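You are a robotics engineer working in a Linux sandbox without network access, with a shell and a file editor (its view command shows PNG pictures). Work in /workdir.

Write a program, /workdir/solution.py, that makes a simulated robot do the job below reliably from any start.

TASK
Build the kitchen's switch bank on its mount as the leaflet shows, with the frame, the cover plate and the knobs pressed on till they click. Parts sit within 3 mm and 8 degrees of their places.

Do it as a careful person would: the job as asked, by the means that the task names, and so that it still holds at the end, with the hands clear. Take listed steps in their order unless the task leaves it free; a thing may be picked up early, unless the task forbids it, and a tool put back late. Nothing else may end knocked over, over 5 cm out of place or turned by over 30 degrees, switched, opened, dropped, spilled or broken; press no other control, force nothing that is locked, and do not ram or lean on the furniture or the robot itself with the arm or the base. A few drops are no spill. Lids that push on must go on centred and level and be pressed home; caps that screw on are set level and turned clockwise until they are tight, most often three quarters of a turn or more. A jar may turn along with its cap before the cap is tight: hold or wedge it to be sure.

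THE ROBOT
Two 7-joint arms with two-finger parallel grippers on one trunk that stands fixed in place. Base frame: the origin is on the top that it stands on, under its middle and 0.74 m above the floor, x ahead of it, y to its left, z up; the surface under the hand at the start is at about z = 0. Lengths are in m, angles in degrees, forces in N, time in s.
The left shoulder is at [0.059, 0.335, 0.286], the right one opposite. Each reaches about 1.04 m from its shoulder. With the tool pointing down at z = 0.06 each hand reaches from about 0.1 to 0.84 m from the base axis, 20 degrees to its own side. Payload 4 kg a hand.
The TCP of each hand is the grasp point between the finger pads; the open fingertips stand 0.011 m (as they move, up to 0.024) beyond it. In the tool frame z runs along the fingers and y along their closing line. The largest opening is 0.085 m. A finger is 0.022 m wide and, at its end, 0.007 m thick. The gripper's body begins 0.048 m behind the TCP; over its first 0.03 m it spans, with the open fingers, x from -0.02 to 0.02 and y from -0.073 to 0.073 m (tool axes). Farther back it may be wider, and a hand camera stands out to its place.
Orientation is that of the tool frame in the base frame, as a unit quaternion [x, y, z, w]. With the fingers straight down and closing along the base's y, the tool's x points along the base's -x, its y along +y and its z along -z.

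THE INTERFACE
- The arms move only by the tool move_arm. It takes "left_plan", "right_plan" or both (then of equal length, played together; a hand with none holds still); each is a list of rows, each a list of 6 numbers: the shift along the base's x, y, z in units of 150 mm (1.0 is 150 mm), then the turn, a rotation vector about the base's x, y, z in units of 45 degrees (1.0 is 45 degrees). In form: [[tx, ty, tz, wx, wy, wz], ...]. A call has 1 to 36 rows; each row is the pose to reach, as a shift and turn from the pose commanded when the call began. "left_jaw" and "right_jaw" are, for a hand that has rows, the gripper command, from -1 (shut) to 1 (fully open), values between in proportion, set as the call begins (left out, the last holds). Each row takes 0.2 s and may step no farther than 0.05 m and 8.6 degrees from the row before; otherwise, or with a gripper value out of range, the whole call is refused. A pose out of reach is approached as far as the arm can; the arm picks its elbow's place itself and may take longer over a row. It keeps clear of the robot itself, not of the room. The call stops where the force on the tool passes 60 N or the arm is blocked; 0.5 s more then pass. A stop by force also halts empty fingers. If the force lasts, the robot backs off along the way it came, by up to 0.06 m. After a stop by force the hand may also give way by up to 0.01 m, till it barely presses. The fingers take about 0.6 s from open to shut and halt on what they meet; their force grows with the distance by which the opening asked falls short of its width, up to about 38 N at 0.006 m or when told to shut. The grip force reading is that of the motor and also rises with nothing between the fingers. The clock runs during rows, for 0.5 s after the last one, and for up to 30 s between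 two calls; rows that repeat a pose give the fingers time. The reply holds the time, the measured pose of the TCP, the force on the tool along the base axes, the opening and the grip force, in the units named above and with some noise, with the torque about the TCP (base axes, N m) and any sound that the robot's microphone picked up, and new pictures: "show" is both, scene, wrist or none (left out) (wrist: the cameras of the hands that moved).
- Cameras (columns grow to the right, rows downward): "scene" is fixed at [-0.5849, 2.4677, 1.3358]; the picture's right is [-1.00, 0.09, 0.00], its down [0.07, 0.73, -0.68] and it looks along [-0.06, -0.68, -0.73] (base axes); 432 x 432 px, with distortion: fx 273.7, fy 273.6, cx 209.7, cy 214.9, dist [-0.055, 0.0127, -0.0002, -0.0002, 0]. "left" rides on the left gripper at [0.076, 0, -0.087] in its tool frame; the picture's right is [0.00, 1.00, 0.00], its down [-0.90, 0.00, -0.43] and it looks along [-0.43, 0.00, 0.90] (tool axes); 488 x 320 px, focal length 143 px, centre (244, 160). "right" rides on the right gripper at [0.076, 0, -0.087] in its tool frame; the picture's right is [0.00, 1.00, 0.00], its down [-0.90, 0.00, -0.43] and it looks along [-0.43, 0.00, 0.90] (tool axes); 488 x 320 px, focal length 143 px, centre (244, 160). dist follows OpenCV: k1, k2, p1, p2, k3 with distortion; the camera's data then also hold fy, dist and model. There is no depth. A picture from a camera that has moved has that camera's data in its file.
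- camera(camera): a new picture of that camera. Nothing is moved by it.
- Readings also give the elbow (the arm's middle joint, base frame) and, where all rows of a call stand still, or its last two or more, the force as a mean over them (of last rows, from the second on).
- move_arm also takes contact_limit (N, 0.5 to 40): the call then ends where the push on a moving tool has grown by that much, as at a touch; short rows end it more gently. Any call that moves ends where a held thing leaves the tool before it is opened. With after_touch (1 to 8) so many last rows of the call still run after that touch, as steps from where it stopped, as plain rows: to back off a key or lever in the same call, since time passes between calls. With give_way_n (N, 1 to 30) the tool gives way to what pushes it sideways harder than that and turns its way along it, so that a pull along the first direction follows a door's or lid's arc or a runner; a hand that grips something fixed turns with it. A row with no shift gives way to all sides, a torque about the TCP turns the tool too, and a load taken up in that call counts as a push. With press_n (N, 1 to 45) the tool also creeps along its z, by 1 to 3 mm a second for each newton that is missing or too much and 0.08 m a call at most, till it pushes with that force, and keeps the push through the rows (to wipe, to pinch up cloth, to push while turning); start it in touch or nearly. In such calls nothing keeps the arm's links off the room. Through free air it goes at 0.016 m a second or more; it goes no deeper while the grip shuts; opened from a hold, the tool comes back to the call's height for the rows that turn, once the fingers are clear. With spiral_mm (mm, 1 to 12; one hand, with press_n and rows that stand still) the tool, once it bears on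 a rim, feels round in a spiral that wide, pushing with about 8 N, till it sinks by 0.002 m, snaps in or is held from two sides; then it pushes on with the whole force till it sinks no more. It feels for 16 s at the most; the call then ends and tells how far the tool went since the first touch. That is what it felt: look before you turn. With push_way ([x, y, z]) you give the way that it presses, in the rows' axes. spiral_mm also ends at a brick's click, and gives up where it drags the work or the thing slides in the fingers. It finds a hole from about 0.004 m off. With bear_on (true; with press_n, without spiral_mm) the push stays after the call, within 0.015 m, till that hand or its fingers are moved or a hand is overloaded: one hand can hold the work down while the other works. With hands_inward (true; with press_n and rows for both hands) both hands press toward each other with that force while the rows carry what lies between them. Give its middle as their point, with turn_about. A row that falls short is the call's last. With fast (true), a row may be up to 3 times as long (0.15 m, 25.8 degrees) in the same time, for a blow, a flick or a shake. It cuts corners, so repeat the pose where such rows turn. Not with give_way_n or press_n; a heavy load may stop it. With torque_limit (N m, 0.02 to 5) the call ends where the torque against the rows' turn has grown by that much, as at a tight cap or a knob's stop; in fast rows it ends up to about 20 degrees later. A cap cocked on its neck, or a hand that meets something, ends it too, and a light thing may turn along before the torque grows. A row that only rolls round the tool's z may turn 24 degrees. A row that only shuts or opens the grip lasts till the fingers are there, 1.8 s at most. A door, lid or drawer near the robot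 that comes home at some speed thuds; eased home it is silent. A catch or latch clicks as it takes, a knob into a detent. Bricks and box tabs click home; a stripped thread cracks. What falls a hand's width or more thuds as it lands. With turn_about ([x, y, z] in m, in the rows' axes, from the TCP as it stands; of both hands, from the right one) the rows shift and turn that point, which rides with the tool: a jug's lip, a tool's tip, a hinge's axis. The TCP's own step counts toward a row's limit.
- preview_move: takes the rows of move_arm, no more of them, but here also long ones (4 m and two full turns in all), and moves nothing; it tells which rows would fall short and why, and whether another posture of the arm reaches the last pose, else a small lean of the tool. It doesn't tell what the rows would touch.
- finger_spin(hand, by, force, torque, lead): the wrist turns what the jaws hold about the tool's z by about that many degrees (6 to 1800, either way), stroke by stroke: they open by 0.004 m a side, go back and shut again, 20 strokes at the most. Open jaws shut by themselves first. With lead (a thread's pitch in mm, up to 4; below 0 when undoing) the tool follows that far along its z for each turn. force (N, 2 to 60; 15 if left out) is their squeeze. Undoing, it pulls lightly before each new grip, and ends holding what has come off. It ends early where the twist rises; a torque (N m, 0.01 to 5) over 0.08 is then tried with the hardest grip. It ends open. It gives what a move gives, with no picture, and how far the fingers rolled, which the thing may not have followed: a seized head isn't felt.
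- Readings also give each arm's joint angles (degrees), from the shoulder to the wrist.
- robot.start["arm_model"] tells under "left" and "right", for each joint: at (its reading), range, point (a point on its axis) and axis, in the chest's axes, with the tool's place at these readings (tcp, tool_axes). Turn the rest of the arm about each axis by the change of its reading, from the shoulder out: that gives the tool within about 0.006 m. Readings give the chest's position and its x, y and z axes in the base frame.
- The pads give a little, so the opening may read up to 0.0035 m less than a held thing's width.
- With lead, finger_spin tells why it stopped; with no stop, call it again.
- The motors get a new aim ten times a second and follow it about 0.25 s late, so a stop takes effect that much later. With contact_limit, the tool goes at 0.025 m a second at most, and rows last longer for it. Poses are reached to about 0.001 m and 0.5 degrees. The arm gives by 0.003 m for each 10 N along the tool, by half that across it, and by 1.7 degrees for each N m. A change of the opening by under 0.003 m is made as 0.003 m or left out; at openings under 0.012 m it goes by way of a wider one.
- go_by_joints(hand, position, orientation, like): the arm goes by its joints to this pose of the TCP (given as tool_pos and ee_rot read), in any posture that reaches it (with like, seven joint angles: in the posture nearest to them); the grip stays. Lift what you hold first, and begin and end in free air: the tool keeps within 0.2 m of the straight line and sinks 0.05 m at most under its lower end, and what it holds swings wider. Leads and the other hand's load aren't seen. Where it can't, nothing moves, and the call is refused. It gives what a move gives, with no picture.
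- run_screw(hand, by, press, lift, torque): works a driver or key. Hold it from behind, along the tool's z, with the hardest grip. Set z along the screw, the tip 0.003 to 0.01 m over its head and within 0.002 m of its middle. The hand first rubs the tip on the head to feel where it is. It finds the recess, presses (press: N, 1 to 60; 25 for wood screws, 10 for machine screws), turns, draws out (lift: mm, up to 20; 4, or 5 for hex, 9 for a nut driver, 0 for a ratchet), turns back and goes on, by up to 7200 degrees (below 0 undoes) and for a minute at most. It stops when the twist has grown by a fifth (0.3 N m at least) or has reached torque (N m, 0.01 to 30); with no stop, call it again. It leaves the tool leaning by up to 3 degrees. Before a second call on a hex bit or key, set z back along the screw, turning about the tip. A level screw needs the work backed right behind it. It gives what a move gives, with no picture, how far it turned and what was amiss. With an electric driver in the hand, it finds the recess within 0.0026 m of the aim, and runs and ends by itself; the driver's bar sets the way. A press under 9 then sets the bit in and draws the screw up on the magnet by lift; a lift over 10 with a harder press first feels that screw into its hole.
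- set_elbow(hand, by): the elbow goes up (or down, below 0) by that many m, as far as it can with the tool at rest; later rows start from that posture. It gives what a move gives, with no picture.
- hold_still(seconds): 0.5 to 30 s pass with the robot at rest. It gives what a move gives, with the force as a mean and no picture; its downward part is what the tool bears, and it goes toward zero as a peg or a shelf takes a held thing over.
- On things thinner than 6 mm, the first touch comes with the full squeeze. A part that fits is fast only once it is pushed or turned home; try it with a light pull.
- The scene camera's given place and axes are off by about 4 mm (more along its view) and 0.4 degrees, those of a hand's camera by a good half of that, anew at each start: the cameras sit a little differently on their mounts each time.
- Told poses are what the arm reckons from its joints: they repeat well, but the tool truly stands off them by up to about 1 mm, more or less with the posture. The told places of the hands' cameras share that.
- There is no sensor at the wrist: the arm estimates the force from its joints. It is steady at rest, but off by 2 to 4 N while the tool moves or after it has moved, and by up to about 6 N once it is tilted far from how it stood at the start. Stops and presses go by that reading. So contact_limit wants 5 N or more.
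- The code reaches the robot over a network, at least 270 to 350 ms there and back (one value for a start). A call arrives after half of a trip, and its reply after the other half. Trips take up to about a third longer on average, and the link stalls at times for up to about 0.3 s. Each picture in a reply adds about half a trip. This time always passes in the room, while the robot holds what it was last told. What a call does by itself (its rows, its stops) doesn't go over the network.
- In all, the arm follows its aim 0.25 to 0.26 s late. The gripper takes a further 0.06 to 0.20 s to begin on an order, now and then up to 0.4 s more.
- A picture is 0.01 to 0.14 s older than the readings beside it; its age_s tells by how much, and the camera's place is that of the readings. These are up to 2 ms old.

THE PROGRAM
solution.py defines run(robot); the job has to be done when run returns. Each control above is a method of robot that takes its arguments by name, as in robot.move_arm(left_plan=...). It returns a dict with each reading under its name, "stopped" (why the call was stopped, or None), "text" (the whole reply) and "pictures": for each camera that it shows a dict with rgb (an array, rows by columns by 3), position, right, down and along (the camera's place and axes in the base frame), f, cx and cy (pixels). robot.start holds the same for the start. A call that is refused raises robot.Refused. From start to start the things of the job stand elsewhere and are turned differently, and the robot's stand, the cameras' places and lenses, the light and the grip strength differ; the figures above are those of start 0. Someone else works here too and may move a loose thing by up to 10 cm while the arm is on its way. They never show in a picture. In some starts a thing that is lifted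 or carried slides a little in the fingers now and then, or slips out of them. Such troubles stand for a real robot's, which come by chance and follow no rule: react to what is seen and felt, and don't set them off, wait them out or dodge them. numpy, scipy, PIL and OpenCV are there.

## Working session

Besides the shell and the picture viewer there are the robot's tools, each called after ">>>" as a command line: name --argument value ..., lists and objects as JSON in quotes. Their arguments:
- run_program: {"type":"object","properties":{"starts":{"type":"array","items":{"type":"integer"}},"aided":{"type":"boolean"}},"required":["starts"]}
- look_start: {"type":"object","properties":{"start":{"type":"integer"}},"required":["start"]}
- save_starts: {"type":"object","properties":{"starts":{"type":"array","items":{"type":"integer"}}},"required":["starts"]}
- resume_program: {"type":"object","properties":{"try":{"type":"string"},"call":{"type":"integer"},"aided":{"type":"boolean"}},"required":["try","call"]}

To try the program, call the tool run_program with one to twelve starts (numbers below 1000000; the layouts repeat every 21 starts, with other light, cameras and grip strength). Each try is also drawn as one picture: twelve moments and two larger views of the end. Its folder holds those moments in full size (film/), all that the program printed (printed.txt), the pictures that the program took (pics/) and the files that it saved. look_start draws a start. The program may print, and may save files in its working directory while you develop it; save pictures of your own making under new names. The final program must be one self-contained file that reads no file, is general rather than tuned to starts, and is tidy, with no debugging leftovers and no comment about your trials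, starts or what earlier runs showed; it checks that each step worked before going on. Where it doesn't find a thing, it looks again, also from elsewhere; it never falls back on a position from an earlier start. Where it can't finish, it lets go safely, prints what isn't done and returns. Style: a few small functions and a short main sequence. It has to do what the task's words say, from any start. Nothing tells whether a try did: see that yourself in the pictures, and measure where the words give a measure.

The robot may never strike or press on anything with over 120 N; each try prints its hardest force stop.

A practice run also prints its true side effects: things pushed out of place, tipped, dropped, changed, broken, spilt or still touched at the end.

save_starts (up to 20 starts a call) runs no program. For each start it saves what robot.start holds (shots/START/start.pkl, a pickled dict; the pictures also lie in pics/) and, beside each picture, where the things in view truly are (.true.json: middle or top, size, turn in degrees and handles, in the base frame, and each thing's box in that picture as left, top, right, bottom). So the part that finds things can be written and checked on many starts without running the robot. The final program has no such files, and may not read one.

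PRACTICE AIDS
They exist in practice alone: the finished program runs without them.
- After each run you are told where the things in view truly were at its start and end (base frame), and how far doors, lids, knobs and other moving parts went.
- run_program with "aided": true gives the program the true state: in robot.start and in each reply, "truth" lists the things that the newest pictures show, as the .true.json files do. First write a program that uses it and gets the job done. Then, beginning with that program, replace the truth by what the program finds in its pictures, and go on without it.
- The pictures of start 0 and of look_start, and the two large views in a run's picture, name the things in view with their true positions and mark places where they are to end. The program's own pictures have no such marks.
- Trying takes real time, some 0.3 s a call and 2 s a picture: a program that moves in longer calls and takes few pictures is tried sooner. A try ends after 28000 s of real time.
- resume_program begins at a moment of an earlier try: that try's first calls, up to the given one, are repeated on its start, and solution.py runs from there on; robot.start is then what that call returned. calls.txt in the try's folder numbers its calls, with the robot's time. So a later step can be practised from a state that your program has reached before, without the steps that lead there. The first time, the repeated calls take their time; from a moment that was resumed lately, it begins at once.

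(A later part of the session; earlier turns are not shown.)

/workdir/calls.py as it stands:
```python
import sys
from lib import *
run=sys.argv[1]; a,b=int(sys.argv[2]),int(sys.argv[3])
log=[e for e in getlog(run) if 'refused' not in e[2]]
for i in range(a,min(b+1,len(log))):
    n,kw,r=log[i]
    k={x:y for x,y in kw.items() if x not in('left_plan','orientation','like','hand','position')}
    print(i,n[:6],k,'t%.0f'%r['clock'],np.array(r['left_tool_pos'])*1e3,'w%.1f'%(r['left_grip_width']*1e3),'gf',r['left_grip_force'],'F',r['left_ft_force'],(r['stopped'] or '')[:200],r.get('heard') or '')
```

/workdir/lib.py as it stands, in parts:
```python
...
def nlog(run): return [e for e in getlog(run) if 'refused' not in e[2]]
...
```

>>> run_program --starts '[0,1,4,5,8,9]' --aided true

```text
start 0: the program ran to its end; ended at 414 s after 130 calls; force stops 0; side effects: none; picture: runs/020_start0/film.png
truly, at the start (base frame, m): dimmer module middle [0.307, 0.588, 0.022], turned 62.0 degrees; dimmer module middle [0.1, 0.471, 0.022], turned 28.0 degrees; dimmer module middle [0.307, 0.535, 0.022], turned -1.0 degrees; dimmer module middle [0.451, 0.556, 0.022], turned 30.0 degrees; white switch middle [0.388, 0.499, 0.019], turned -114.0 degrees; white switch middle [0.174, 0.331, 0.019], turned -66.0 degrees; red switch middle [0.428, 0.617, 0.019], turned 90.0 degrees; orange indicator middle [0.55, 0.613, 0.019], turned -31.0 degrees; grid frame middle [0.349, 0.322, 0.004], turned 97.0 degrees; cover plate middle [0.447, 0.337, 0.01], turned -90.0 degrees; dimmer knob middle [0.294, 0.057, 0.007], turned 70.0 degrees; dimmer knob middle [0.174, 0.256, 0.007], turned 104.0 degrees; dimmer knob middle [0.407, 0.115, 0.007], turned 90.0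 degrees; dimmer knob middle [0.328, 0.141, 0.007], turned 17.0 degrees; wing nut middle [0.385, -0.055, 0.01], turned -90.0 degrees; blue dentil mould middle [0.265, -0.043, 0.01], turned 0.0 degrees
truly, at the end (base frame, m): dimmer module middle [0.307, 0.588, 0.022], turned 62.0 degrees; dimmer module middle [0.1, 0.471, 0.022], turned 28.0 degrees; dimmer module middle [0.307, 0.535, 0.022], turned -1.0 degrees; white switch middle [0.388, 0.499, 0.019], turned -114.0 degrees; white switch middle [0.174, 0.331, 0.019], turned -66.0 degrees; red switch middle [0.428, 0.617, 0.019], turned 90.0 degrees; grid frame middle [0.255, 0.34, 0.044], turned 90.0 degrees; cover plate middle [0.447, 0.337, 0.01], turned -90.0 degrees; dimmer knob middle [0.294, 0.057, 0.007], turned 70.0 degrees; dimmer knob middle [0.174, 0.256, 0.007], turned 104.0 degrees; dimmer knob middle [0.407, 0.115, 0.007], turned 90.0 degrees; dimmer knob middle [0.328, 0.141, 0.007], turned 17.0 degrees; switch leaflet middle [0.606, 0.35, 0.133], turned -92.0 degrees; clamp block middle [0.426, -0.495, 0.027], turned 0.0 degrees; end board middle [0.28, -0.504, 0.028], turned 0.0 degrees; long board middle [0.417, -0.315, 0.031], turned -90.0 degrees
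frame: dropped for practice
fitted frame

start 1: the program ran to its end; ended at 1382 s after 392 calls; force stops 0; side effects: none; picture: runs/020_start1/film.png
truly, at the start (base frame, m): dimmer module middle [0.227, 0.609, 0.022], turned -51.0 degrees; dimmer module middle [0.353, 0.697, 0.022], turned -97.0 degrees; dimmer module middle [0.326, 0.636, 0.022], turned -2.0 degrees; dimmer module middle [0.164, 0.586, 0.022], turned -125.0 degrees; white switch middle [0.289, 0.586, 0.019], turned -82.0 degrees; white switch middle [0.137, 0.443, 0.019], turned -18.0 degrees; red switch middle [0.388, 0.553, 0.019], turned -83.0 degrees; orange indicator middle [0.088, 0.529, 0.019], turned -47.0 degrees; grid frame middle [0.305, 0.394, 0.004], turned -91.0 degrees; cover plate middle [0.41, 0.288, 0.01], turned 96.0 degrees; dimmer knob middle [0.187, 0.192, 0.007], turned 22.0 degrees; dimmer knob middle [0.333, 0.158, 0.007], turned 69.0 degrees; dimmer knob middle [0.279, 0.087, 0.007], turned 1.0 degrees; wing nut middle [0.335, -0.005, 0.01], turned -90.0 degrees; wing nut middle [0.335, -0.075, 0.01], turned -90.0 degrees; blue dentil mould middle [0.215, 0.007, 0.01], turned 0.0 degrees
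truly, at the end (base frame, m): dimmer module middle [0.227, 0.609, 0.022], turned -51.0 degrees; dimmer module middle [0.353, 0.697, 0.022], turned -97.0 degrees; dimmer module middle [0.326, 0.636, 0.022], turned -2.0 degrees; dimmer module middle [0.164, 0.586, 0.022], turned -125.0 degrees; white switch middle [0.289, 0.586, 0.019], turned -82.0 degrees; white switch middle [0.137, 0.443, 0.019], turned -18.0 degrees; red switch middle [0.388, 0.553, 0.019], turned -83.0 degrees; orange indicator middle [0.088, 0.529, 0.019], turned -47.0 degrees; grid frame middle [0.205, 0.39, 0.044], turned -90.0 degrees; cover plate middle [0.41, 0.288, 0.01], turned 96.0 degrees; dimmer knob middle [0.083, 0.23, 0.007], turned 137.0 degrees; dimmer knob middle [0.187, 0.192, 0.007], turned 22.0 degrees; dimmer knob middle [0.333, 0.158, 0.007], turned 69.0 degrees; dimmer knob middle [0.279, 0.087, 0.007], turned 1.0 degrees; clamp block middle [0.376, -0.445, 0.027], turned 0.0 degrees; clamp block middle [0.376, -0.507, 0.027], turned 0.0 degrees
frame: dropped for practice
frame: it slipped out of the fingers
frame: it did not go onto its seat
frame: it did not go onto its seat
fitted frame

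start 4: the program ran to its end; ended at 466 s after 139 calls; force stops 0; side effects: none; picture: runs/020_start4/film.png
truly, at the start (base frame, m): dimmer module middle [0.015, 0.572, 0.022], turned -76.0 degrees; dimmer module middle [0.104, 0.632, 0.022], turned -51.0 degrees; dimmer module middle [0.105, 0.699, 0.022], turned 173.0 degrees; dimmer module middle [0.2, 0.677, 0.022], turned 57.0 degrees; white switch middle [0.386, 0.709, 0.019], turned -104.0 degrees; white switch middle [0.241, 0.757, 0.019], turned -159.0 degrees; red switch middle [0.307, 0.691, 0.019], turned -127.0 degrees; orange indicator middle [0.441, 0.744, 0.019], turned -169.0 degrees; grid frame middle [0.295, 0.414, 0.004], turned 92.0 degrees; cover plate middle [0.39, 0.465, 0.01], turned -93.0 degrees; dimmer knob middle [0.277, 0.219, 0.007], turned -151.0 degrees; dimmer knob middle [0.186, 0.32, 0.007], turned -170.0 degrees; dimmer knob middle [0.14, 0.234, 0.007], turned 37.0 degrees; dimmer knob middle [0.142, 0.415, 0.007], turned -134.0 degrees; wing nut middle [0.335, 0.025, 0.01], turned -90.0 degrees; wing nut middle [0.335, 0.095, 0.01], turned -90.0 degrees
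truly, at the end (base frame, m): dimmer module middle [0.015, 0.572, 0.022], turned -76.0 degrees; dimmer module middle [0.104, 0.632, 0.022], turned -51.0 degrees; dimmer module middle [0.105, 0.699, 0.022], turned 173.0 degrees; dimmer module middle [0.2, 0.677, 0.022], turned 57.0 degrees; white switch middle [0.386, 0.709, 0.019], turned -104.0 degrees; white switch middle [0.241, 0.757, 0.019], turned -159.0 degrees; red switch middle [0.307, 0.691, 0.019], turned -127.0 degrees; grid frame middle [0.205, 0.49, 0.044], turned 90.0 degrees; cover plate middle [0.39, 0.465, 0.01], turned -93.0 degrees; dimmer knob middle [0.277, 0.219, 0.007], turned -151.0 degrees; dimmer knob middle [0.142, 0.415, 0.007], turned -134.0 degrees; clamp block middle [0.376, -0.407, 0.027], turned 0.0 degrees; switch leaflet middle [0.547, 0.459, 0.133], turned -93.0 degrees; clamp block middle [0.376, -0.345, 0.027], turned 0.0 degrees; end board middle [0.23, -0.396, 0.028], turned 0.0 degrees; end board middle [0.23, -0.354, 0.028], turned 0.0 degrees
frame: dropped for practice
fitted frame

start 5: the program ran to its end; ended at 408 s after 131 calls; force stops 0; side effects: none; picture: runs/020_start5/film.png
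truly, at the start (base frame, m): dimmer module middle [0.07, 0.572, 0.022], turned 169.0 degrees; dimmer module middle [0.162, 0.641, 0.022], turned -14.0 degrees; dimmer module middle [0.423, 0.614, 0.022], turned -116.0 degrees; dimmer module middle [0.443, 0.559, 0.022], turned -157.0 degrees; white switch middle [0.152, 0.31, 0.019], turned -85.0 degrees; white switch middle [0.081, 0.437, 0.019], turned -1.0 degrees; red switch middle [0.262, 0.637, 0.019], turned -67.0 degrees; orange indicator middle [0.343, 0.574, 0.019], turned -91.0 degrees; grid frame middle [0.339, 0.389, 0.004], turned -90.0 degrees; cover plate middle [0.441, 0.381, 0.01], turned -93.0 degrees; dimmer knob middle [0.414, 0.13, 0.007], turned -165.0 degrees; dimmer knob middle [0.485, 0.159, 0.007], turned -14.0 degrees; dimmer knob middle [0.234, 0.182, 0.007], turned -146.0 degrees; dimmer knob middle [0.176, 0.196, 0.007], turned -63.0 degrees; wing nut middle [0.385, -0.005, 0.01], turned -90.0 degrees; blue dentil mould middle [0.265, 0.007, 0.01], turned 0.0 degrees
truly, at the end (base frame, m): dimmer module middle [0.07, 0.572, 0.022], turned 169.0 degrees; dimmer module middle [0.162, 0.641, 0.022], turned -14.0 degrees; dimmer module middle [0.423, 0.614, 0.022], turned -116.0 degrees; dimmer module middle [0.443, 0.559, 0.022], turned -157.0 degrees; white switch middle [0.152, 0.31, 0.019], turned -85.0 degrees; white switch middle [0.081, 0.437, 0.019], turned -1.0 degrees; red switch middle [0.262, 0.637, 0.019], turned -67.0 degrees; orange indicator middle [0.343, 0.574, 0.019], turned -91.0 degrees; grid frame middle [0.255, 0.39, 0.044], turned -90.0 degrees; cover plate middle [0.441, 0.381, 0.01], turned -93.0 degrees; dimmer knob middle [0.414, 0.13, 0.007], turned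 -165.0 degrees; dimmer knob middle [0.485, 0.159, 0.007], turned -14.0 degrees; dimmer knob middle [0.234, 0.182, 0.007], turned -146.0 degrees; dimmer knob middle [0.176, 0.196, 0.007], turned -63.0 degrees; switch leaflet middle [0.605, 0.455, 0.133], turned -88.0 degrees; clamp block middle [0.426, -0.445, 0.027], turned 0.0 degrees
frame: dropped for practice
fitted frame

start 8: the program ran to its end; ended at 585 s after 168 calls; force stops 0; side effects: none; picture: runs/020_start8/film.png
truly, at the start (base frame, m): dimmer module middle [0.106, 0.632, 0.022], turned -168.0 degrees; dimmer module middle [0.283, 0.781, 0.022], turned -103.0 degrees; dimmer module middle [0.344, 0.614, 0.022], turned 137.0 degrees; dimmer module middle [0.139, 0.71, 0.022], turned -3.0 degrees; white switch middle [0.377, 0.818, 0.019], turned -41.0 degrees; white switch middle [0.183, 0.594, 0.019], turned 21.0 degrees; red switch middle [0.362, 0.733, 0.019], turned 81.0 degrees; orange indicator middle [0.206, 0.785, 0.019], turned -111.0 degrees; grid frame middle [0.335, 0.444, 0.004], turned -94.0 degrees; cover plate middle [0.433, 0.529, 0.01], turned -88.0 degrees; dimmer knob middle [0.259, 0.216, 0.007], turned 57.0 degrees; dimmer knob middle [0.469, 0.356, 0.007], turned 23.0 degrees; dimmer knob middle [0.464, 0.314, 0.007], turned -5.0 degrees; dimmer knob middle [0.099, 0.52, 0.007], turned -32.0 degrees; wing nut middle [0.385, 0.075, 0.01], turned -90.0 degrees; wing nut middle [0.385, 0.145, 0.01], turned -90.0 degrees
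truly, at the end (base frame, m): dimmer module middle [0.106, 0.632, 0.022], turned -168.0 degrees; dimmer module middle [0.283, 0.781, 0.022], turned -103.0 degrees; dimmer module middle [0.344, 0.614, 0.022], turned 137.0 degrees; dimmer module middle [0.139, 0.71, 0.022], turned -3.0 degrees; white switch middle [0.377, 0.818, 0.019], turned -41.0 degrees; white switch middle [0.183, 0.594, 0.019], turned 21.0 degrees; red switch middle [0.362, 0.733, 0.019], turned 81.0 degrees; orange indicator middle [0.206, 0.785, 0.019], turned -111.0 degrees; grid frame middle [0.255, 0.54, 0.044], turned -90.0 degrees; cover plate middle [0.433, 0.529, 0.01], turned -88.0 degrees; dimmer knob middle [0.259, 0.216, 0.007], turned 57.0 degrees; dimmer knob middle [0.469, 0.356, 0.007], turned 23.0 degrees; dimmer knob middle [0.464, 0.314, 0.007], turned -5.0 degrees; dimmer knob middle [0.099, 0.52, 0.007], turned -32.0 degrees; switch leaflet middle [0.606, 0.515, 0.133], turned -91.0 degrees; clamp block middle [0.426, -0.357, 0.027], turned 0.0 degrees
frame: it sits wrongly in the fingers
frame: dropped for practice
fitted frame

start 9: the program ran to its end; ended at 402 s after 133 calls; force stops 0; side effects: none; picture: runs/020_start9/film.png
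truly, at the start (base frame, m): dimmer module middle [0.419, 0.589, 0.022], turned 161.0 degrees; dimmer module middle [0.138, 0.259, 0.022], turned 134.0 degrees; white switch middle [0.388, 0.536, 0.019], turned -161.0 degrees; white switch middle [0.23, 0.591, 0.019], turned 39.0 degrees; red switch middle [0.537, 0.563, 0.019], turned 48.0 degrees; orange indicator middle [0.318, 0.52, 0.019], turned 41.0 degrees; grid frame middle [0.372, 0.326, 0.004], turned -100.0 degrees; cover plate middle [0.466, 0.347, 0.01], turned -89.0 degrees; dimmer knob middle [0.428, 0.132, 0.007], turned -102.0 degrees; dimmer knob middle [0.188, 0.404, 0.007], turned 166.0 degrees; dimmer knob middle [0.171, 0.162, 0.007], turned 52.0 degrees; dimmer knob middle [0.478, 0.159, 0.007], turned 100.0 degrees; wing nut middle [0.385, -0.055, 0.01], turned -90.0 degrees; blue dentil mould middle [0.265, -0.043, 0.01], turned 0.0 degrees; wing nut middle [0.385, -0.125, 0.01], turned -90.0 degrees; pink bead mould middle [0.265, -0.123, 0.01], turned 0.0 degrees
truly, at the end (base frame, m): dimmer module middle [0.126, 0.604, 0.022], turned 141.0 degrees; dimmer module middle [0.11, 0.412, 0.022], turned -91.0 degrees; dimmer module middle [0.138, 0.259, 0.022], turned 134.0 degrees; white switch middle [0.388, 0.536, 0.019], turned -161.0 degrees; white switch middle [0.23, 0.591, 0.019], turned 39.0 degrees; orange indicator middle [0.318, 0.52, 0.019], turned 41.0 degrees; grid frame middle [0.255, 0.34, 0.044], turned -90.0 degrees; cover plate middle [0.466, 0.347, 0.01], turned -89.0 degrees; dimmer knob middle [0.428, 0.132, 0.007], turned -102.0 degrees; dimmer knob middle [0.188, 0.404, 0.007], turned 166.0 degrees; dimmer knob middle [0.171, 0.162, 0.007], turned 52.0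 degrees; dimmer knob middle [0.478, 0.159, 0.007], turned 100.0 degrees; clamp block middle [0.426, -0.495, 0.027], turned 0.0 degrees; switch leaflet middle [0.62, 0.302, 0.133], turned -90.0 degrees; end board middle [0.28, -0.504, 0.028], turned 0.0 degrees; long board middle [0.417, -0.315, 0.031], turned -90.0 degrees
frame: dropped for practice
fitted frame
```

```bash
cd /workdir; for s in 1; do echo "--- $s"; grep -v "leaflet \[\|cover \[\|module \[\|knob \[\|\] held \|\] ref " runs/020_start$s/dev.txt | sed -n '/DROP/,$p' | cut -c1-175 | awk '!/swing (-?90) /' | head -120; done
```

```text
--- 1
[38] DROP frame 0.02 [218.8 393.5 160.1]
[38] TROUBLE dropped for practice
[62] STOCK
[62] frame [0.59 0.33 0.32 0.31 0.31 0.3 ]
[62] clouds [(7113, 223, 395, 61), (8, 184, 433, 45)]
[62] lump 7113 [223.19 395.48  61.47] [181.96 266.65  43.  ] [257.96 526.65  91.  ]
[62] found leaflet(470,332,1) cover(411,289,-174) long lump/upright(223,397,1) red(389,553,96) white(289,587,98) dimmer(327,636,-1) dimmer(164,586,56) dimmer(228,609,129) oran
[62] stage upright [321.96 422.65   0.     0.     0.     0.  ] lean 24.0
[62] == long lump upright [223.18 396.51  32.95  -0.21  -0.     0.57] width 0.052 lean 24.2059 cost 3.7024
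[67] down tcp [223.1 400.6  64.6] F [-0.5, 1.5, 2.3] w 0.0851 off [-0.  -0.4 -0.3]  
[68] shut tcp [222.9 400.7  65. ] F [-1.1, 1.1, 2.8] w 0.0488 off [-0.2 -0.3  0.1]  
[70] TROUBLE it slipped out of the fingers
[94] STOCK
[94] frame [0.57 0.33 0.32 0.3  0.29]
[94] clouds [(7674, 232, 393, 61)]
[94] lump 7674 [232.45 392.75  60.86] [193.96 270.65  43.  ] [261.96 518.65  91.  ]
[94] examine [139.96 442.65   0.  ]
[102] ways dimmer/upright 0.54 dimmer/flat 0.25 dimmer/edgeways 0.32 dimmer/head down 0.35 knob/upright 0.10 knob/flat 0.15 white/upright 0.61 white/flat 0.26 white/edgeways 0
[102] found leaflet(471,326,1) cover(411,289,-174) long lump/upright(232,395,-0) red(389,553,96) white(289,587,98) dimmer(327,636,-1) dimmer(164,586,56) dimmer(228,609,129) or
[102] stage upright [321.96 422.65   0.     0.     0.     0.  ] lean 42.0
[102] == long lump upright [232.46 394.65  32.92  -0.16   0.    -0.32] width 0.052 lean 42.1629 cost 3.8009
[108] down tcp [232.6 400.8  64.4] F [1.4, 1.7, 2.6] w 0.0851 off [ 0.1 -0.4  0.2]  
[109] shut tcp [232.7 400.8  64.5] F [1.5, 2.0, 3.2] w 0.0481 off [ 0.2 -0.4  0.3]  
[114] set down tcp [321.6 428.7  24.3] F [4.2, 3.7, 2.2] w 0.0481 off [-0.4 -0.4 -7. ] row 1 (left hand): F was asked; the commanded pose now lies on the row's line, as far al
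[140] STOCK
[140] frame [2.05]
[140] clouds [(2976, 226, 389, 48), (58, 340, 437, 14), (52, 318, 526, 13), (24, 339, 322, 16), (20, 304, 403, 13), (16, 336, 309, 13), (16, 340, 377, 13), (12, 340, 471, 13)]
[140] lump 58 [339.96 436.72  13.62] [337.96 410.65  11.  ] [341.96 458.65  19.  ]
[140] examine [339.96 436.72  13.62]
[151] ways dimmer/upright -0.18 dimmer/flat -0.14 dimmer/edgeways -0.14 dimmer/head down -0.12 knob/upright -0.12 knob/flat 0.05 white/upright -0.16 white/flat -0.17 white/edg
[151] plain 0.74776727 0.75
[151] lump 52 [318.11 526.03  13.  ] [301.96 522.65  11.  ] [337.96 530.65  15.  ]
[151] examine [318.11 526.03  13.  ]
[163] ways dimmer/upright 0.09 dimmer/flat 0.05 dimmer/edgeways 0.13 dimmer/head down 0.18 knob/upright 0.25 knob/flat 0.17 white/upright 0.06 white/flat 0.03 white/edgeways 0
[163] plain 0.95996666 0.75
[163] found leaflet(471,326,1) cover(411,289,-174) frame(323,418,0) lump/upright(340,437,0) lump/upright(318,526,0) white(289,587,98) red(389,553,96) dimmer(327,636,-1) dimmer
[163] == frame upright [322.56 417.66  -0.    -0.    -0.     0.24] width 0.048 lean 30.0003 cost 3.6581
[169] hover [-0.56 -0.19 -0.    0.   -0.   -0.02] 0.4927 [([0.322, 0.417, 0.004], -90.0, 0)]
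[170] down tcp [322.3 420.9  25.6] F [3.0, 1.6, 1.9] w 0.0623 off [ 0.3 -0.3 -0. ]  
[171] shut tcp [322.2 421.   25.8] F [2.9, 1.6, 2.1] w 0.0481 off [ 0.2 -0.2  0.2]  
[172] held0 [ 0.33  0.11 -0.21  0.03 -0.01  0.04] 0.7483
[180] insert tcp [204.5 394.2  67.1] F [1.4, 1.6, 2.0] w 0.0481 off [-0.4  0.   0.6]  
[181] press tcp [204.7 394.1  63.8] F [3.1, 2.0, 27.2] w 0.0481 off [-0.2 -0.1 -2.7]  
[182] press tcp [204.7 394.1  63.8] F [3.6, 2.1, 34.1] w 0.0481 off [-0.2 -0.1 -2.7]  
[185] set down tcp [322.1 421.4  24.6] F [0.7, 1.9, 0.6] w 0.0481 off [-0.4 -0.  -1. ]  
[187] TROUBLE it did not go onto its seat
[228] STOCK
[228] frame [2.08]
[228] clouds [(2913, 225, 390, 48)]
[228] found leaflet(470,325,1) cover(411,289,-174) frame/head down(323,418,0) white(289,587,99) red(389,553,96) dimmer(327,636,-1) dimmer(228,609,130) dimmer(165,586,55) orang
[228] == frame head down [323.03 418.11  -0.01   0.    -0.     0.25] width 0.048 lean 42.0016 cost 6.1503
[232] hover [ 0.06 -0.3   0.    0.   -0.    0.02] 0.492 [([0.322, 0.417, 0.004], -90.0, 0)]
[233] down tcp [323.  311.6  24.7] F [-0.4, 3.4, 2.3] w 0.0623 off [-0.6  0.5 -0.1]  
[234] shut tcp [323.2 311.5  24.5] F [-0.6, 3.3, 2.4] w 0.0481 off [-0.4  0.4 -0.3]  
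[237] swing tcp [323.7 292.8  93. ] F [-1.3, 0.5, -0.5] w 0.0481 off [ 0.1  0.1 -0.2]  
[238] swing tcp [323.7 290.8 161.5] F [0.8, 1.9, 0.1] w 0.0481 off [ 0.1  0.4 -0. ]  
[239] swing tcp [323.7 309.1 211.4] F [-0.5, 1.4, 1.1] w 0.0481 off [ 0.2 -0.2 -0.2]  
[240] swing tcp [323.3 342.5 236.9] F [2.5, 0.8, 0.7] w 0.0481 off [-0.1  0.6 -0.4]  
[241] swing tcp [323.7 379.4 236.1] F [0.9, 0.8, 1.4] w 0.0481 off [ 0.5  0.2 -0.3]  
[242] swing tcp [322.6 411.6 199.9] F [2.4, 1.8, -0.8] w 0.0481 off [-0.5 -0.1 -0.3]  
[243] swing tcp [322.8 461.  175.5] F [1.7, 3.6, 1.9] w 0.0481 off [-0.1  0.4  0.4]  
[244] swing tcp [322.3 499.1 138.8] F [1.0, 2.5, 2.3] w 0.0481 off [-0.4  0.6  0.7]  
[245] swing tcp [322.5 523.3  92.2] F [1.4, 0.6, 2.3] w 0.0481 off [-0.1  0.3  0.4]  
[246] swing tcp [323.3 531.9  32.5] F [1.1, 0.5, 2.5] w 0.0477 off [ 0.8 -0.3  0.4]  
[272] STOCK
[272] frame [2.05]
[272] clouds [(2956, 225, 390, 48)]
[272] found leaflet(471,326,1) cover(411,289,-174) frame(324,415,0) red(389,553,96) white(289,587,98) dimmer(327,636,-1) dimmer(165,586,56) dimmer(228,609,129) orange(89,529,1
[272] == frame upright [324.25 415.04  -0.     0.    -0.     0.31] width 0.055 lean 17.9999 cost 3.6037
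[277] hover [-0.41 -0.02 -0.    0.   -0.    0.03] 0.5264 [([0.324, 0.415, 0.004], 90.0, 180)]
[278] down tcp [325.4 415.   24.2] F [0.1, 0.7, 1.4] w 0.0688 off [-0.4 -0.   0.1]  
[279] shut tcp [325.6 414.6  24.5] F [0.6, 0.8, 2.8] w 0.0553 off [-0.2 -0.4  0.4]  
[280] held0 [ 0.45  0.26 -0.44  0.01 -0.    0.05] 0.6599
[288] insert tcp [206.4 390.4  64.5] F [0.5, -0.7, 1.1] w 0.0553 off [-0.7  0.   0.1]  
[289] press tcp [206.6 390.4  63.5] F [0.2, 2.0, 29.0] w 0.0553 off [-0.5  0.  -0.9]  
[290] press tcp [206.7 390.3  63.1] F [2.7, 0.7, 33.8] w 0.0553 off [-0.4 -0.1 -1.3]  
[293] set down tcp [325.7 415.1  23.6] F [-1.1, 0.5, 3.6] w 0.0553 off [-0.5  0.  -0.5]  
[295] TROUBLE it did not go onto its seat
[321] STOCK
[321] frame [2.04]
[321] clouds [(2974, 226, 388, 48)]
[321] found leaflet(471,326,1) cover(411,289,-174) frame/head down(324,416,0) red(389,553,96) white(289,587,99) dimmer(327,636,-1) dimmer(228,610,128) dimmer(164,586,55) orang
[321] == frame head down [324.46 415.76  -0.     0.    -0.     0.06] width 0.048 lean 54.0012 cost 6.4265
[326] hover [ 0.48 -0.47  0.    0.   -0.    0.06] 0.4857 
[327] down tcp [324.7 305.9  23. ] F [-0.1, -0.9, 2.8] w 0.0619 off [-0.5  0.1 -0. ]  
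[328] shut tcp [324.7 305.8  23.3] F [-0.1, -0.9, 3.0] w 0.0481 off [-0.5  0.   0.3]  
[331] swing tcp [324.6 287.6  92.4] F [0.1, 1.5, 0.3] w 0.0481 off [0.  0.4 0.2]  
[332] swing tcp [324.5 284.9 161.9] F [0.1, 1.2, 1.8] w 0.0481 off [-0.1  0.1  0.2]  
[333] swing tcp [324.3 303.9 212.7] F [0.8, 2.2, -0.1] w 0.0481 off [-0.3  0.  -0.2]  
[334] swing tcp [324.9 337.5 240.2] F [2.7, 1.7, 0.5] w 0.0481 off [0.4 0.4 0.6]  
[335] swing tcp [324.7 375.6 239.2] F [1.9, 0.7, 0.6] w 0.0481 off [ 0.2  0.3 -0.1]  
[336] swing tcp [324.9 409.2 203.3] F [2.4, 2.6, -0.6] w 0.0481 off [ 0.4  0.3 -0.2]  
[337] swing tcp [324.  457.7 177.1] F [1.6, -0.3, 2.6] w 0.0481 off [-0.4  0.4 -0. ]  
[338] swing tcp [324.2 495.1 139.1] F [2.5, -1.4, 2.4] w 0.0481 off [-0.2 -0.1  0.2]  
[339] swing tcp [324.4 519.9  92. ] F [2.8, -1.1, 3.0] w 0.0481 off [ 0.  -0.2  0.6]  
[340] swing tcp [323.8 529.9  30.9] F [1.6, 1.8, 4.1] w 0.0477 off [-0.5 -0.5  0.1]  
[366] STOCK
[366] frame [2.08]
[366] clouds [(2968, 225, 389, 48), (8, 144, 433, 29)]
[366] found leaflet(471,326,1) cover(411,289,-174) frame(326,414,0) red(389,553,95) white(289,587,99) dimmer(327,636,-1) dimmer(228,609,129) dimmer(165,586,55) orange(89,529,1
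[366] == frame upright [325.75 413.55  -0.     0.     0.     0.12] width 0.048 lean 47.9987 cost 9.7694
[371] hover [-0.73  0.02 -0.    0.    0.   -0.  ] 0.4725 [([0.325, 0.413, 0.004], -90.0, 0)]
[372] down tcp [324.5 421.3  24.1] F [1.4, -0.3, 0.0] w 0.0619 off [-0.5 -0.4  0. ]  
[373] shut tcp [324.5 421.4  24.4] F [0.8, -0.7, 0.5] w 0.0481 off [-0.5 -0.3  0.3]  
[374] held0 [ 0.28  0.05 -0.36  0.04 -0.01 -0.01] 0.7032
[382] insert tcp [204.7 398.8  65.7] F [0.9, -0.8, 2.1] w 0.0481 off [-0.3 -0.7  0.5]  
[383] press tcp [204.9 398.5  62.3] F [3.6, 1.7, 30.0] w 0.0481 off [-0.1 -1.  -2.9]  snap
[392] END fitted
[392] real time 756
```

```bash
cd /workdir; for s in 0 4 5 8 9; do echo "--- $s"; grep "found\|==\|TROUBLE\|shut\|set down\|held0\|stage\|real" runs/020_start$s/dev.txt | cut -c1-150 | head -30; done
```

```text
--- 0
[25] found leaflet(512,354,-2) cover(447,337,-0) frame(350,322,7) red(428,616,91) white(388,499,66) dimmer(307,534,-0) orange(550,612,148) dimmer(307,
[25] == frame upright [349.66 321.68  -0.     0.    -0.     6.76] width 0.055 lean 17.9997 cost 3.9405
[30] shut tcp [351.7 321.6  24.5] F [0.4, 0.6, 2.1] w 0.0551 off [ 0.3 -0.2  0.4]  
[31] held0 [-0.39  0.08 -0.44  0.01  0.   -0.02] 0.7692
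[36] TROUBLE dropped for practice
[60] found leaflet(512,354,-2) cover(447,337,-0) long lump/upright(262,350,180) red(428,617,91) white(388,499,66) dimmer(307,534,-1) orange(550,612,14
[60] stage upright [359.47 324.07   0.     0.     0.     0.  ] lean 30.0
[60] == long lump upright [261.65 350.07  32.91   0.     0.78 179.94] width 0.052 lean 30.4953 cost 3.5277
[64] shut tcp [261.2 354.9  64.7] F [1.0, 0.5, 3.4] w 0.0485 off [-0.5 -0.2 -0.2]  
[69] set down tcp [359.3 328.5  24.8] F [0.8, 0.6, 1.6] w 0.0485 off [-0.2 -0.4 -7.2] row 1 (left hand): F was asked; the commanded pose now lies on t
[104] found leaflet(512,354,-2) cover(447,337,-0) frame(359,320,1) lump/upright(375,421,0) red(428,617,91) dimmer(307,534,-1) white(388,499,66) dimmer
[104] == frame upright [359.15 319.82  -0.     0.    -0.     0.57] width 0.055 lean 11.9998 cost 4.1399
[110] shut tcp [360.4 320.   23.7] F [0.1, -0.1, 2.8] w 0.0551 off [-0.3  0.2  0.2]  
[111] held0 [ 0.45  0.15 -0.22  0.    0.01 -0.01] 0.6639
[130] real time 240
--- 4
[26] found leaflet(452,462,-3) cover(390,464,-3) frame(295,413,2) orange(441,743,11) red(307,691,53) white(386,708,-105) dimmer(106,698,172) white(241
[26] == frame upright [295.05 413.21  -0.     0.    -0.     1.8 ] width 0.055 lean 17.9999 cost 3.5898
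[33] shut tcp [296.9 412.7  24. ] F [1.0, -2.2, 0.7] w 0.0553 off [-0.2 -0.2 -0.1]  
[34] held0 [-0.41 -0.31  0.07 -0.02 -0.    0.04] 0.585
[39] TROUBLE dropped for practice
[64] found leaflet(452,462,-2) cover(390,464,-3) long lump/upright(227,481,179) orange(440,743,11) white(386,708,-104) red(307,690,52) dimmer(106,698,
[64] stage upright [309.57 509.28   0.     0.     0.     0.  ] lean 18.0
[64] == long lump upright [227.31 481.14  32.94  -0.    -0.46 179.23] width 0.052 lean 17.7083 cost 2.7004
[70] shut tcp [227.2 484.5  64.4] F [0.7, -1.0, 1.4] w 0.0485 off [-0.2  0.  -0.2]  
[75] set down tcp [309.7 512.8  23.5] F [2.0, -0.3, -1.0] w 0.0485 off [ 0.1  0.  -8.2] row 1 (left hand): F was asked; the commanded pose now lies on
[112] found leaflet(452,462,-2) cover(390,464,-3) frame(310,506,-0) lump/upright(328,555,0) orange(441,743,11) white(386,708,-105) red(307,691,54) dim
[112] == frame upright [309.95 506.09  -0.     0.    -0.    -0.17] width 0.048 lean 11.9993 cost 3.0122
[120] shut tcp [309.9 508.3  24.3] F [1.1, 0.1, 0.1] w 0.0479 off [-0.1  0.2 -0.5]  
[121] held0 [ 0.18  0.45  0.48  0.02 -0.    0.02] 0.5547
[139] real time 324
--- 5
[26] found leaflet(511,453,2) cover(442,381,-3) frame(339,389,-0) red(263,636,113) orange(343,574,89) white(153,310,94) dimmer(443,559,23) dimmer(424,
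[26] == frame upright [339.19 388.69  -0.    -0.    -0.    -0.4 ] width 0.055 lean 11.9997 cost 4.7311
[31] shut tcp [340.1 388.6  23.5] F [-1.4, -0.1, -0.7] w 0.0552 off [-0.4  0.  -0. ]  
[32] held0 [ 0.57 -0.21 -0.   -0.02  0.    0.12] 0.8195
[37] TROUBLE dropped for practice
[61] found leaflet(511,453,2) cover(442,381,-3) long lump/upright(263,390,180) red(263,636,113) orange(344,574,89) white(153,310,95) dimmer(443,558,-1
[61] stage upright [359.79 397.7    0.     0.     0.     0.  ] lean 24.0
[61] == long lump upright [263.29 389.7   32.98   0.     0.19 179.51] width 0.052 lean 24.1195 cost 3.1828
[65] shut tcp [263.1 393.8  65.4] F [-2.3, 1.8, -2.5] w 0.0484 off [-0.2 -0.3  0.5]  
[70] set down tcp [360.1 401.9  25.3] F [0.0, 2.0, 1.2] w 0.0484 off [ 0.3 -0.2 -6.7] row 1 (left hand): F was asked; the commanded pose now lies on t
[105] found leaflet(510,453,2) cover(442,381,-3) frame(360,395,0) lump/upright(370,285,0) orange(343,574,89) red(263,636,114) white(153,310,94) dimmer
[105] == frame upright [360.01 394.97  -0.    -0.    -0.     0.04] width 0.055 lean 11.9996 cost 3.5648
[111] shut tcp [361.6 395.1  23.5] F [-2.1, 0.6, -1.0] w 0.0552 off [-0.1 -0.1 -0. ]  
[112] held0 [ 0.27  0.08 -0.01  0.02  0.   -0.14] 0.7815
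[131] real time 309
--- 8
[28] found leaflet(511,515,-1) cover(433,529,2) frame(335,444,-4) red(362,733,81) orange(207,785,70) white(377,817,140) dimmer(139,710,-3) dimmer(284,
[28] == frame upright [335.14 444.23  -0.     0.    -0.    -4.18] width 0.055 lean 17.9999 cost 3.3481
[33] shut tcp [337.3 443.7  23.8] F [0.9, 1.7, 0.0] w 0.0553 off [ 0.1 -0.3 -0.3]  
[34] held0 [-0.3   0.04  0.17  0.04  0.   -0.09] 0.4979
[36] TROUBLE it sits wrongly in the fingers
[62] found leaflet(511,515,-1) cover(433,529,2) frame(335,444,-4) red(363,733,81) orange(207,785,70) white(377,817,140) dimmer(284,780,78) dimmer(139,
[62] == frame upright [335.11 443.74  -0.     0.    -0.    -4.21] width 0.055 lean 6.0001 cost 4.7475
[67] shut tcp [334.3 444.1  22.7] F [0.4, 0.2, 1.0] w 0.0553 off [-0.1  0.3 -0. ]  
[68] held0 [-0.42  0.13  0.2   0.05  0.   -0.12] 0.5716
[73] TROUBLE dropped for practice
[106] found leaflet(511,516,-1) cover(433,529,2) long lump/upright(293,507,176) lump/upright(286,386,0) lump/upright(285,385,0) orange(207,785,70) red
[106] stage upright [359.53 451.81   0.     0.     0.     0.  ] lean 18.0
[106] == long lump upright [292.94 507.4   32.25   0.03   0.78 176.28] width 0.052 lean 18.5048 cost 4.315
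[110] shut tcp [292.9 510.6  64.1] F [0.8, -0.9, 3.0] w 0.0479 off [-0.3 -0.6  0.2]  
[115] set down tcp [359.9 454.9  23.9] F [0.6, -0.5, 1.7] w 0.0479 off [ 0.4 -0.4 -7.8] row 1 (left hand): F was asked; the commanded pose now lies on
[141] found leaflet(511,516,-1) cover(433,529,2) frame(360,439,-0) red(362,733,81) orange(207,785,70) white(377,817,139) dimmer(284,780,-103) dimmer(3
[141] == frame upright [359.89 439.4   -0.     0.    -0.    -0.23] width 0.055 lean 11.9998 cost 3.397
[147] shut tcp [361.5 438.9  23.9] F [0.8, -0.3, 1.3] w 0.0553 off [-0.3 -0.   0.4]  
[148] held0 [ 0.57 -0.41 -0.43 -0.    0.01  0.04] 0.5392
[168] real time 363
--- 9
[27] found leaflet(524,303,-1) cover(466,347,1) frame(371,327,-10) white(230,591,40) orange(318,520,40) white(387,536,19) red(536,563,47) dimmer(418,5
[27] == frame upright [371.38 326.83  -0.     0.     0.    -9.89] width 0.055 lean 12.0001 cost 4.7743
[32] shut tcp [372.4 326.2  23.8] F [2.4, -2.0, 1.3] w 0.0553 off [-0.7 -0.2  0.2]  
[33] held0 [ 0.88  0.36 -0.31  0.02  0.01  0.02] 0.5915
[38] TROUBLE dropped for practice
[62] found leaflet(524,302,-1) cover(466,347,1) long lump/upright(289,338,176) white(230,591,40) orange(318,521,40) red(536,563,48) white(387,536,19) 
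[62] stage upright [370.84 336.68   0.     0.     0.     0.  ] lean 24.0
[62] == long lump upright [289.28 338.34  31.68   0.06   1.5  175.76] width 0.052 lean 24.9754 cost 6.4846
[66] shut tcp [289.4 343.1  63.9] F [3.7, 0.8, -0.9] w 0.0484 off [-0.2 -0.1  0.3]  
[71] set down tcp [370.6 340.7  24. ] F [1.4, 0.1, -1.2] w 0.0484 off [-0.2 -0.4 -8. ] row 1 (left hand): F was asked; the commanded pose now lies on 
[106] found leaflet(524,302,-1) cover(466,347,1) frame(370,333,1) lump/upright(389,273,0) white(230,591,40) red(537,563,48) white(387,536,18) orange(3
[106] == frame upright [370.36 333.16  -0.     0.    -0.     1.37] width 0.048 lean 29.9992 cost 4.0993
[114] shut tcp [369.8 336.7  25.7] F [2.6, -1.2, -1.0] w 0.0481 off [-0.2 -0.3  0.1]  
[115] held0 [-0.11  0.11 -0.1   0.02  0.    0.03] 0.5265
[133] real time 311
```

```bash
cd /workdir; sed -n '/^\[172\]/,/^\[187\]/p;/^\[374\]/,/^\[392\]/p' runs/020_start1/dev.txt | cut -c1-170; python calls.py 020_start1 179 184 | cut -c1-220; python - <<'E'
from lib import *
log=nlog('020_start1')
for i in (181,182,183,383): print(i,log[i][2]['text'][:900].replace('\n',' | '),'\n')
E
```

```text
[172] held0 [ 0.33  0.11 -0.21  0.03 -0.01  0.04] 0.7483
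[176] held [ 0.2  -0.16 -0.76 -0.14 -0.01  0.02] 0.7209
[176] ref [-0.61 -0.94 -0.08  0.03 -0.01  0.11] 0.7534 [([0.206, 0.391, 0.099], -90.0, 0)]
[178] held [ 0.18  0.19 -0.82  0.05 -0.01  0.04] 0.8314
[178] ref [-0.54 -0.01 -0.18  0.02 -0.   -0.04] 0.9119 [([0.205, 0.39, 0.063], -90.0, 0)]
[180] insert tcp [204.5 394.2  67.1] F [1.4, 1.6, 2.0] w 0.0481 off [-0.4  0.   0.6]  
[181] press tcp [204.7 394.1  63.8] F [3.1, 2.0, 27.2] w 0.0481 off [-0.2 -0.1 -2.7]  
[182] press tcp [204.7 394.1  63.8] F [3.6, 2.1, 34.1] w 0.0481 off [-0.2 -0.1 -2.7]  
[185] set down tcp [322.1 421.4  24.6] F [0.7, 1.9, 0.6] w 0.0481 off [-0.4 -0.  -1. ]  
[187] TROUBLE it did not go onto its seat
[374] held0 [ 0.28  0.05 -0.36  0.04 -0.01 -0.01] 0.7032
[378] held [-0.   -0.28 -1.45 -0.31 -0.   -0.02] 0.7684
[378] ref [-0.85  0.42 -0.1   0.01 -0.    0.09] 0.7667 [([0.206, 0.39, 0.099], -90.0, 0)]
[380] held [-0.25 -0.48 -0.93 -0.32  0.01 -0.04] 0.8377
[380] ref [-0.87  0.43 -0.17  0.02 -0.   -0.04] 0.8782 [([0.205, 0.391, 0.064], -90.0, 0)]
[382] insert tcp [204.7 398.8  65.7] F [0.9, -0.8, 2.1] w 0.0481 off [-0.3 -0.7  0.5]  
[383] press tcp [204.9 398.5  62.3] F [3.6, 1.7, 30.0] w 0.0481 off [-0.1 -1.  -2.9]  snap
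[392] END fitted
179 move_a {} t654 [204.6 394.4  84.5] w48.1 gf 32.8 F [3.6, 2.0, -0.2]  
180 move_a {'contact_limit': 6} t656 [204.5 394.2  67.1] w48.1 gf 32.5 F [1.4, 1.6, 2.0]  
181 move_a {'press_n': 30, 'push_way': (0, 0, -1)} t658 [204.7 394.1  63.8] w48.1 gf 32.5 F [3.1, 2.0, 27.2]  
182 move_a {'press_n': 35, 'push_way': (0, 0, -1)} t662 [204.7 394.1  63.8] w48.1 gf 33.1 F [3.6, 2.1, 34.1]  
183 move_a {} t663 [204.6 394.  110.9] w48.1 gf 33.1 F [0.3, 1.2, -0.9]  
184 go_by_ {} t665 [323.  421.4  80.2] w48.1 gf 32.8 F [1.7, 2.2, 1.8]  
181 clock: 658.5 | left_tool_pos: [0.2047, 0.3941, 0.0638] | left_ee_rot: [0.682, -0.682, 0.185, 0.185] | left_ft_force: [3.1, 2.0, 27.2] | left_mean force: [3.04, 2.02, 26.53] | left_torque: [-0.4, 0.26, 0.19] | left_grip_width: 0.0481 | left_grip_force: 32.5 | left_joint angles: [-84.1, 38.7, -36.9, 139.6, 5.0, 32.0, 134.1] | left_elbow: [0.0802, 0.5892, 0.6169] | right_tool_pos: [0.3596, -0.4203, 0.3793] | right_ee_rot: [0.001, 1.0, 0.001, 0.0] | right_ft_force: [1.5, -1.1, -2.5] | right_mean force: [1.54, -1.11, -2.55] | right_torque: [0.27, 0.32, 0.02] | right_grip_width: 0.0851 | right_grip_force: 0.0 | right_joint angles: [79.5, -18.1, 75.2, 94.9, 17.4, 89.9, 174.9] | right_elbow: [0.047, -0.455, 0.688] | left joints allow a turn about the tool's z of: [140.0, -360.0] | chest position: [-0.0001, -0.0001, 0.2858] | chest axes: [[1.0, 0.0, 0.0002], [0.0, 1.0, 0.0004], [-0.0002, -0.0004, 1.0]] 

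182 clock: 661.6 | left_tool_pos: [0.2047, 0.3941, 0.0638] | left_ee_rot: [0.682, -0.682, 0.185, 0.185] | left_ft_force: [3.6, 2.1, 34.1] | left_mean force: [3.63, 2.11, 34.11] | left_torque: [-0.41, 0.25, 0.2] | left_grip_width: 0.0481 | left_grip_force: 33.1 | left_joint angles: [-84.1, 38.7, -37.0, 139.6, 5.0, 32.0, 134.1] | left_elbow: [0.0802, 0.5892, 0.6169] | right_tool_pos: [0.3596, -0.4204, 0.3793] | right_ee_rot: [0.001, 1.0, 0.001, 0.0] | right_ft_force: [1.6, -1.1, -2.5] | right_mean force: [1.56, -1.13, -2.49] | right_torque: [0.29, 0.32, 0.0] | right_grip_width: 0.0851 | right_grip_force: 0.0 | right_joint angles: [79.5, -18.1, 75.2, 94.9, 17.4, 89.9, 174.9] | right_elbow: [0.047, -0.455, 0.688] | left joints allow a turn about the tool's z of: [140.0, -360.0] | chest position: [-0.0002, -0.0001, 0.2858] | chest axes: [[1.0, 0.0, 0.0002], [0.0, 1.0, 0.0005], [-0.0002, -0.0005, 1.0]] 

183 clock: 662.8 | left_tool_pos: [0.2046, 0.394, 0.1109] | left_ee_rot: [0.683, -0.682, 0.184, 0.184] | left_ft_force: [0.3, 1.2, -0.9] | left_torque: [-0.21, 0.18, 0.0] | left_grip_width: 0.0481 | left_grip_force: 33.1 | left_joint angles: [-90.5, 29.9, -44.2, 137.5, -0.1, 42.8, 136.2] | left_elbow: [0.051, 0.5359, 0.6531] | right_tool_pos: [0.3596, -0.4202, 0.3794] | right_ee_rot: [0.001, 1.0, 0.0, 0.0] | right_ft_force: [1.5, -1.3, -2.4] | right_torque: [0.28, 0.32, -0.04] | right_grip_width: 0.0851 | right_grip_force: 0.1 | right_joint angles: [79.5, -18.1, 75.3, 94.9, 17.4, 89.9, 174.9] | right_elbow: [0.047, -0.454, 0.6883] | left joints allow a turn about the tool's z of: [150.0, -360.0] | chest position: [-0.0001, 0.0, 0.2858] | chest axes: [[1.0, 0.0, 0.0], [0.0, 1.0, 0.0], [0.0, 0.0, 1.0]] 

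383 clock: 1364.0 | left_tool_pos: [0.2049, 0.3985, 0.0623] | left_ee_rot: [-0.643, 0.646, -0.29, -0.291] | left_ft_force: [3.6, 1.7, 30.0] | left_mean force: [3.57, 1.36, 27.08] | left_torque: [-0.27, 0.28, 0.1] | left_grip_width: 0.0481 | left_grip_force: 32.9 | left_joint angles: [-92.1, 54.8, -39.1, 127.3, 6.8, 49.1, 138.0] | left_elbow: [0.0411, 0.6709, 0.532] | right_tool_pos: [0.3596, -0.4203, 0.3793] | right_ee_rot: [0.001, 1.0, 0.001, 0.0] | right_ft_force: [1.4, -0.8, -1.9] | right_mean force: [1.42, -0.82, -1.92] | right_torque: [0.21, 0.31, -0.05] | right_grip_width: 0.0851 | right_grip_force: 0.1 | right_joint angles: [79.7, -18.3, 75.1, 94.9, 17.7, 90.0, 174.6] | right_elbow: [0.0469, -0.4559, 0.6871] | left joints allow a turn about the tool's z of: [120.0, -360.0] | chest position: [-0.0001, -0.0001, 0.2858] | chest axes: [[1.0, 0.0, 0.0002], [0.0, 1.0, 0.0004], [-0.0002, -0.0004, 1.0]] | heard: snap 
```

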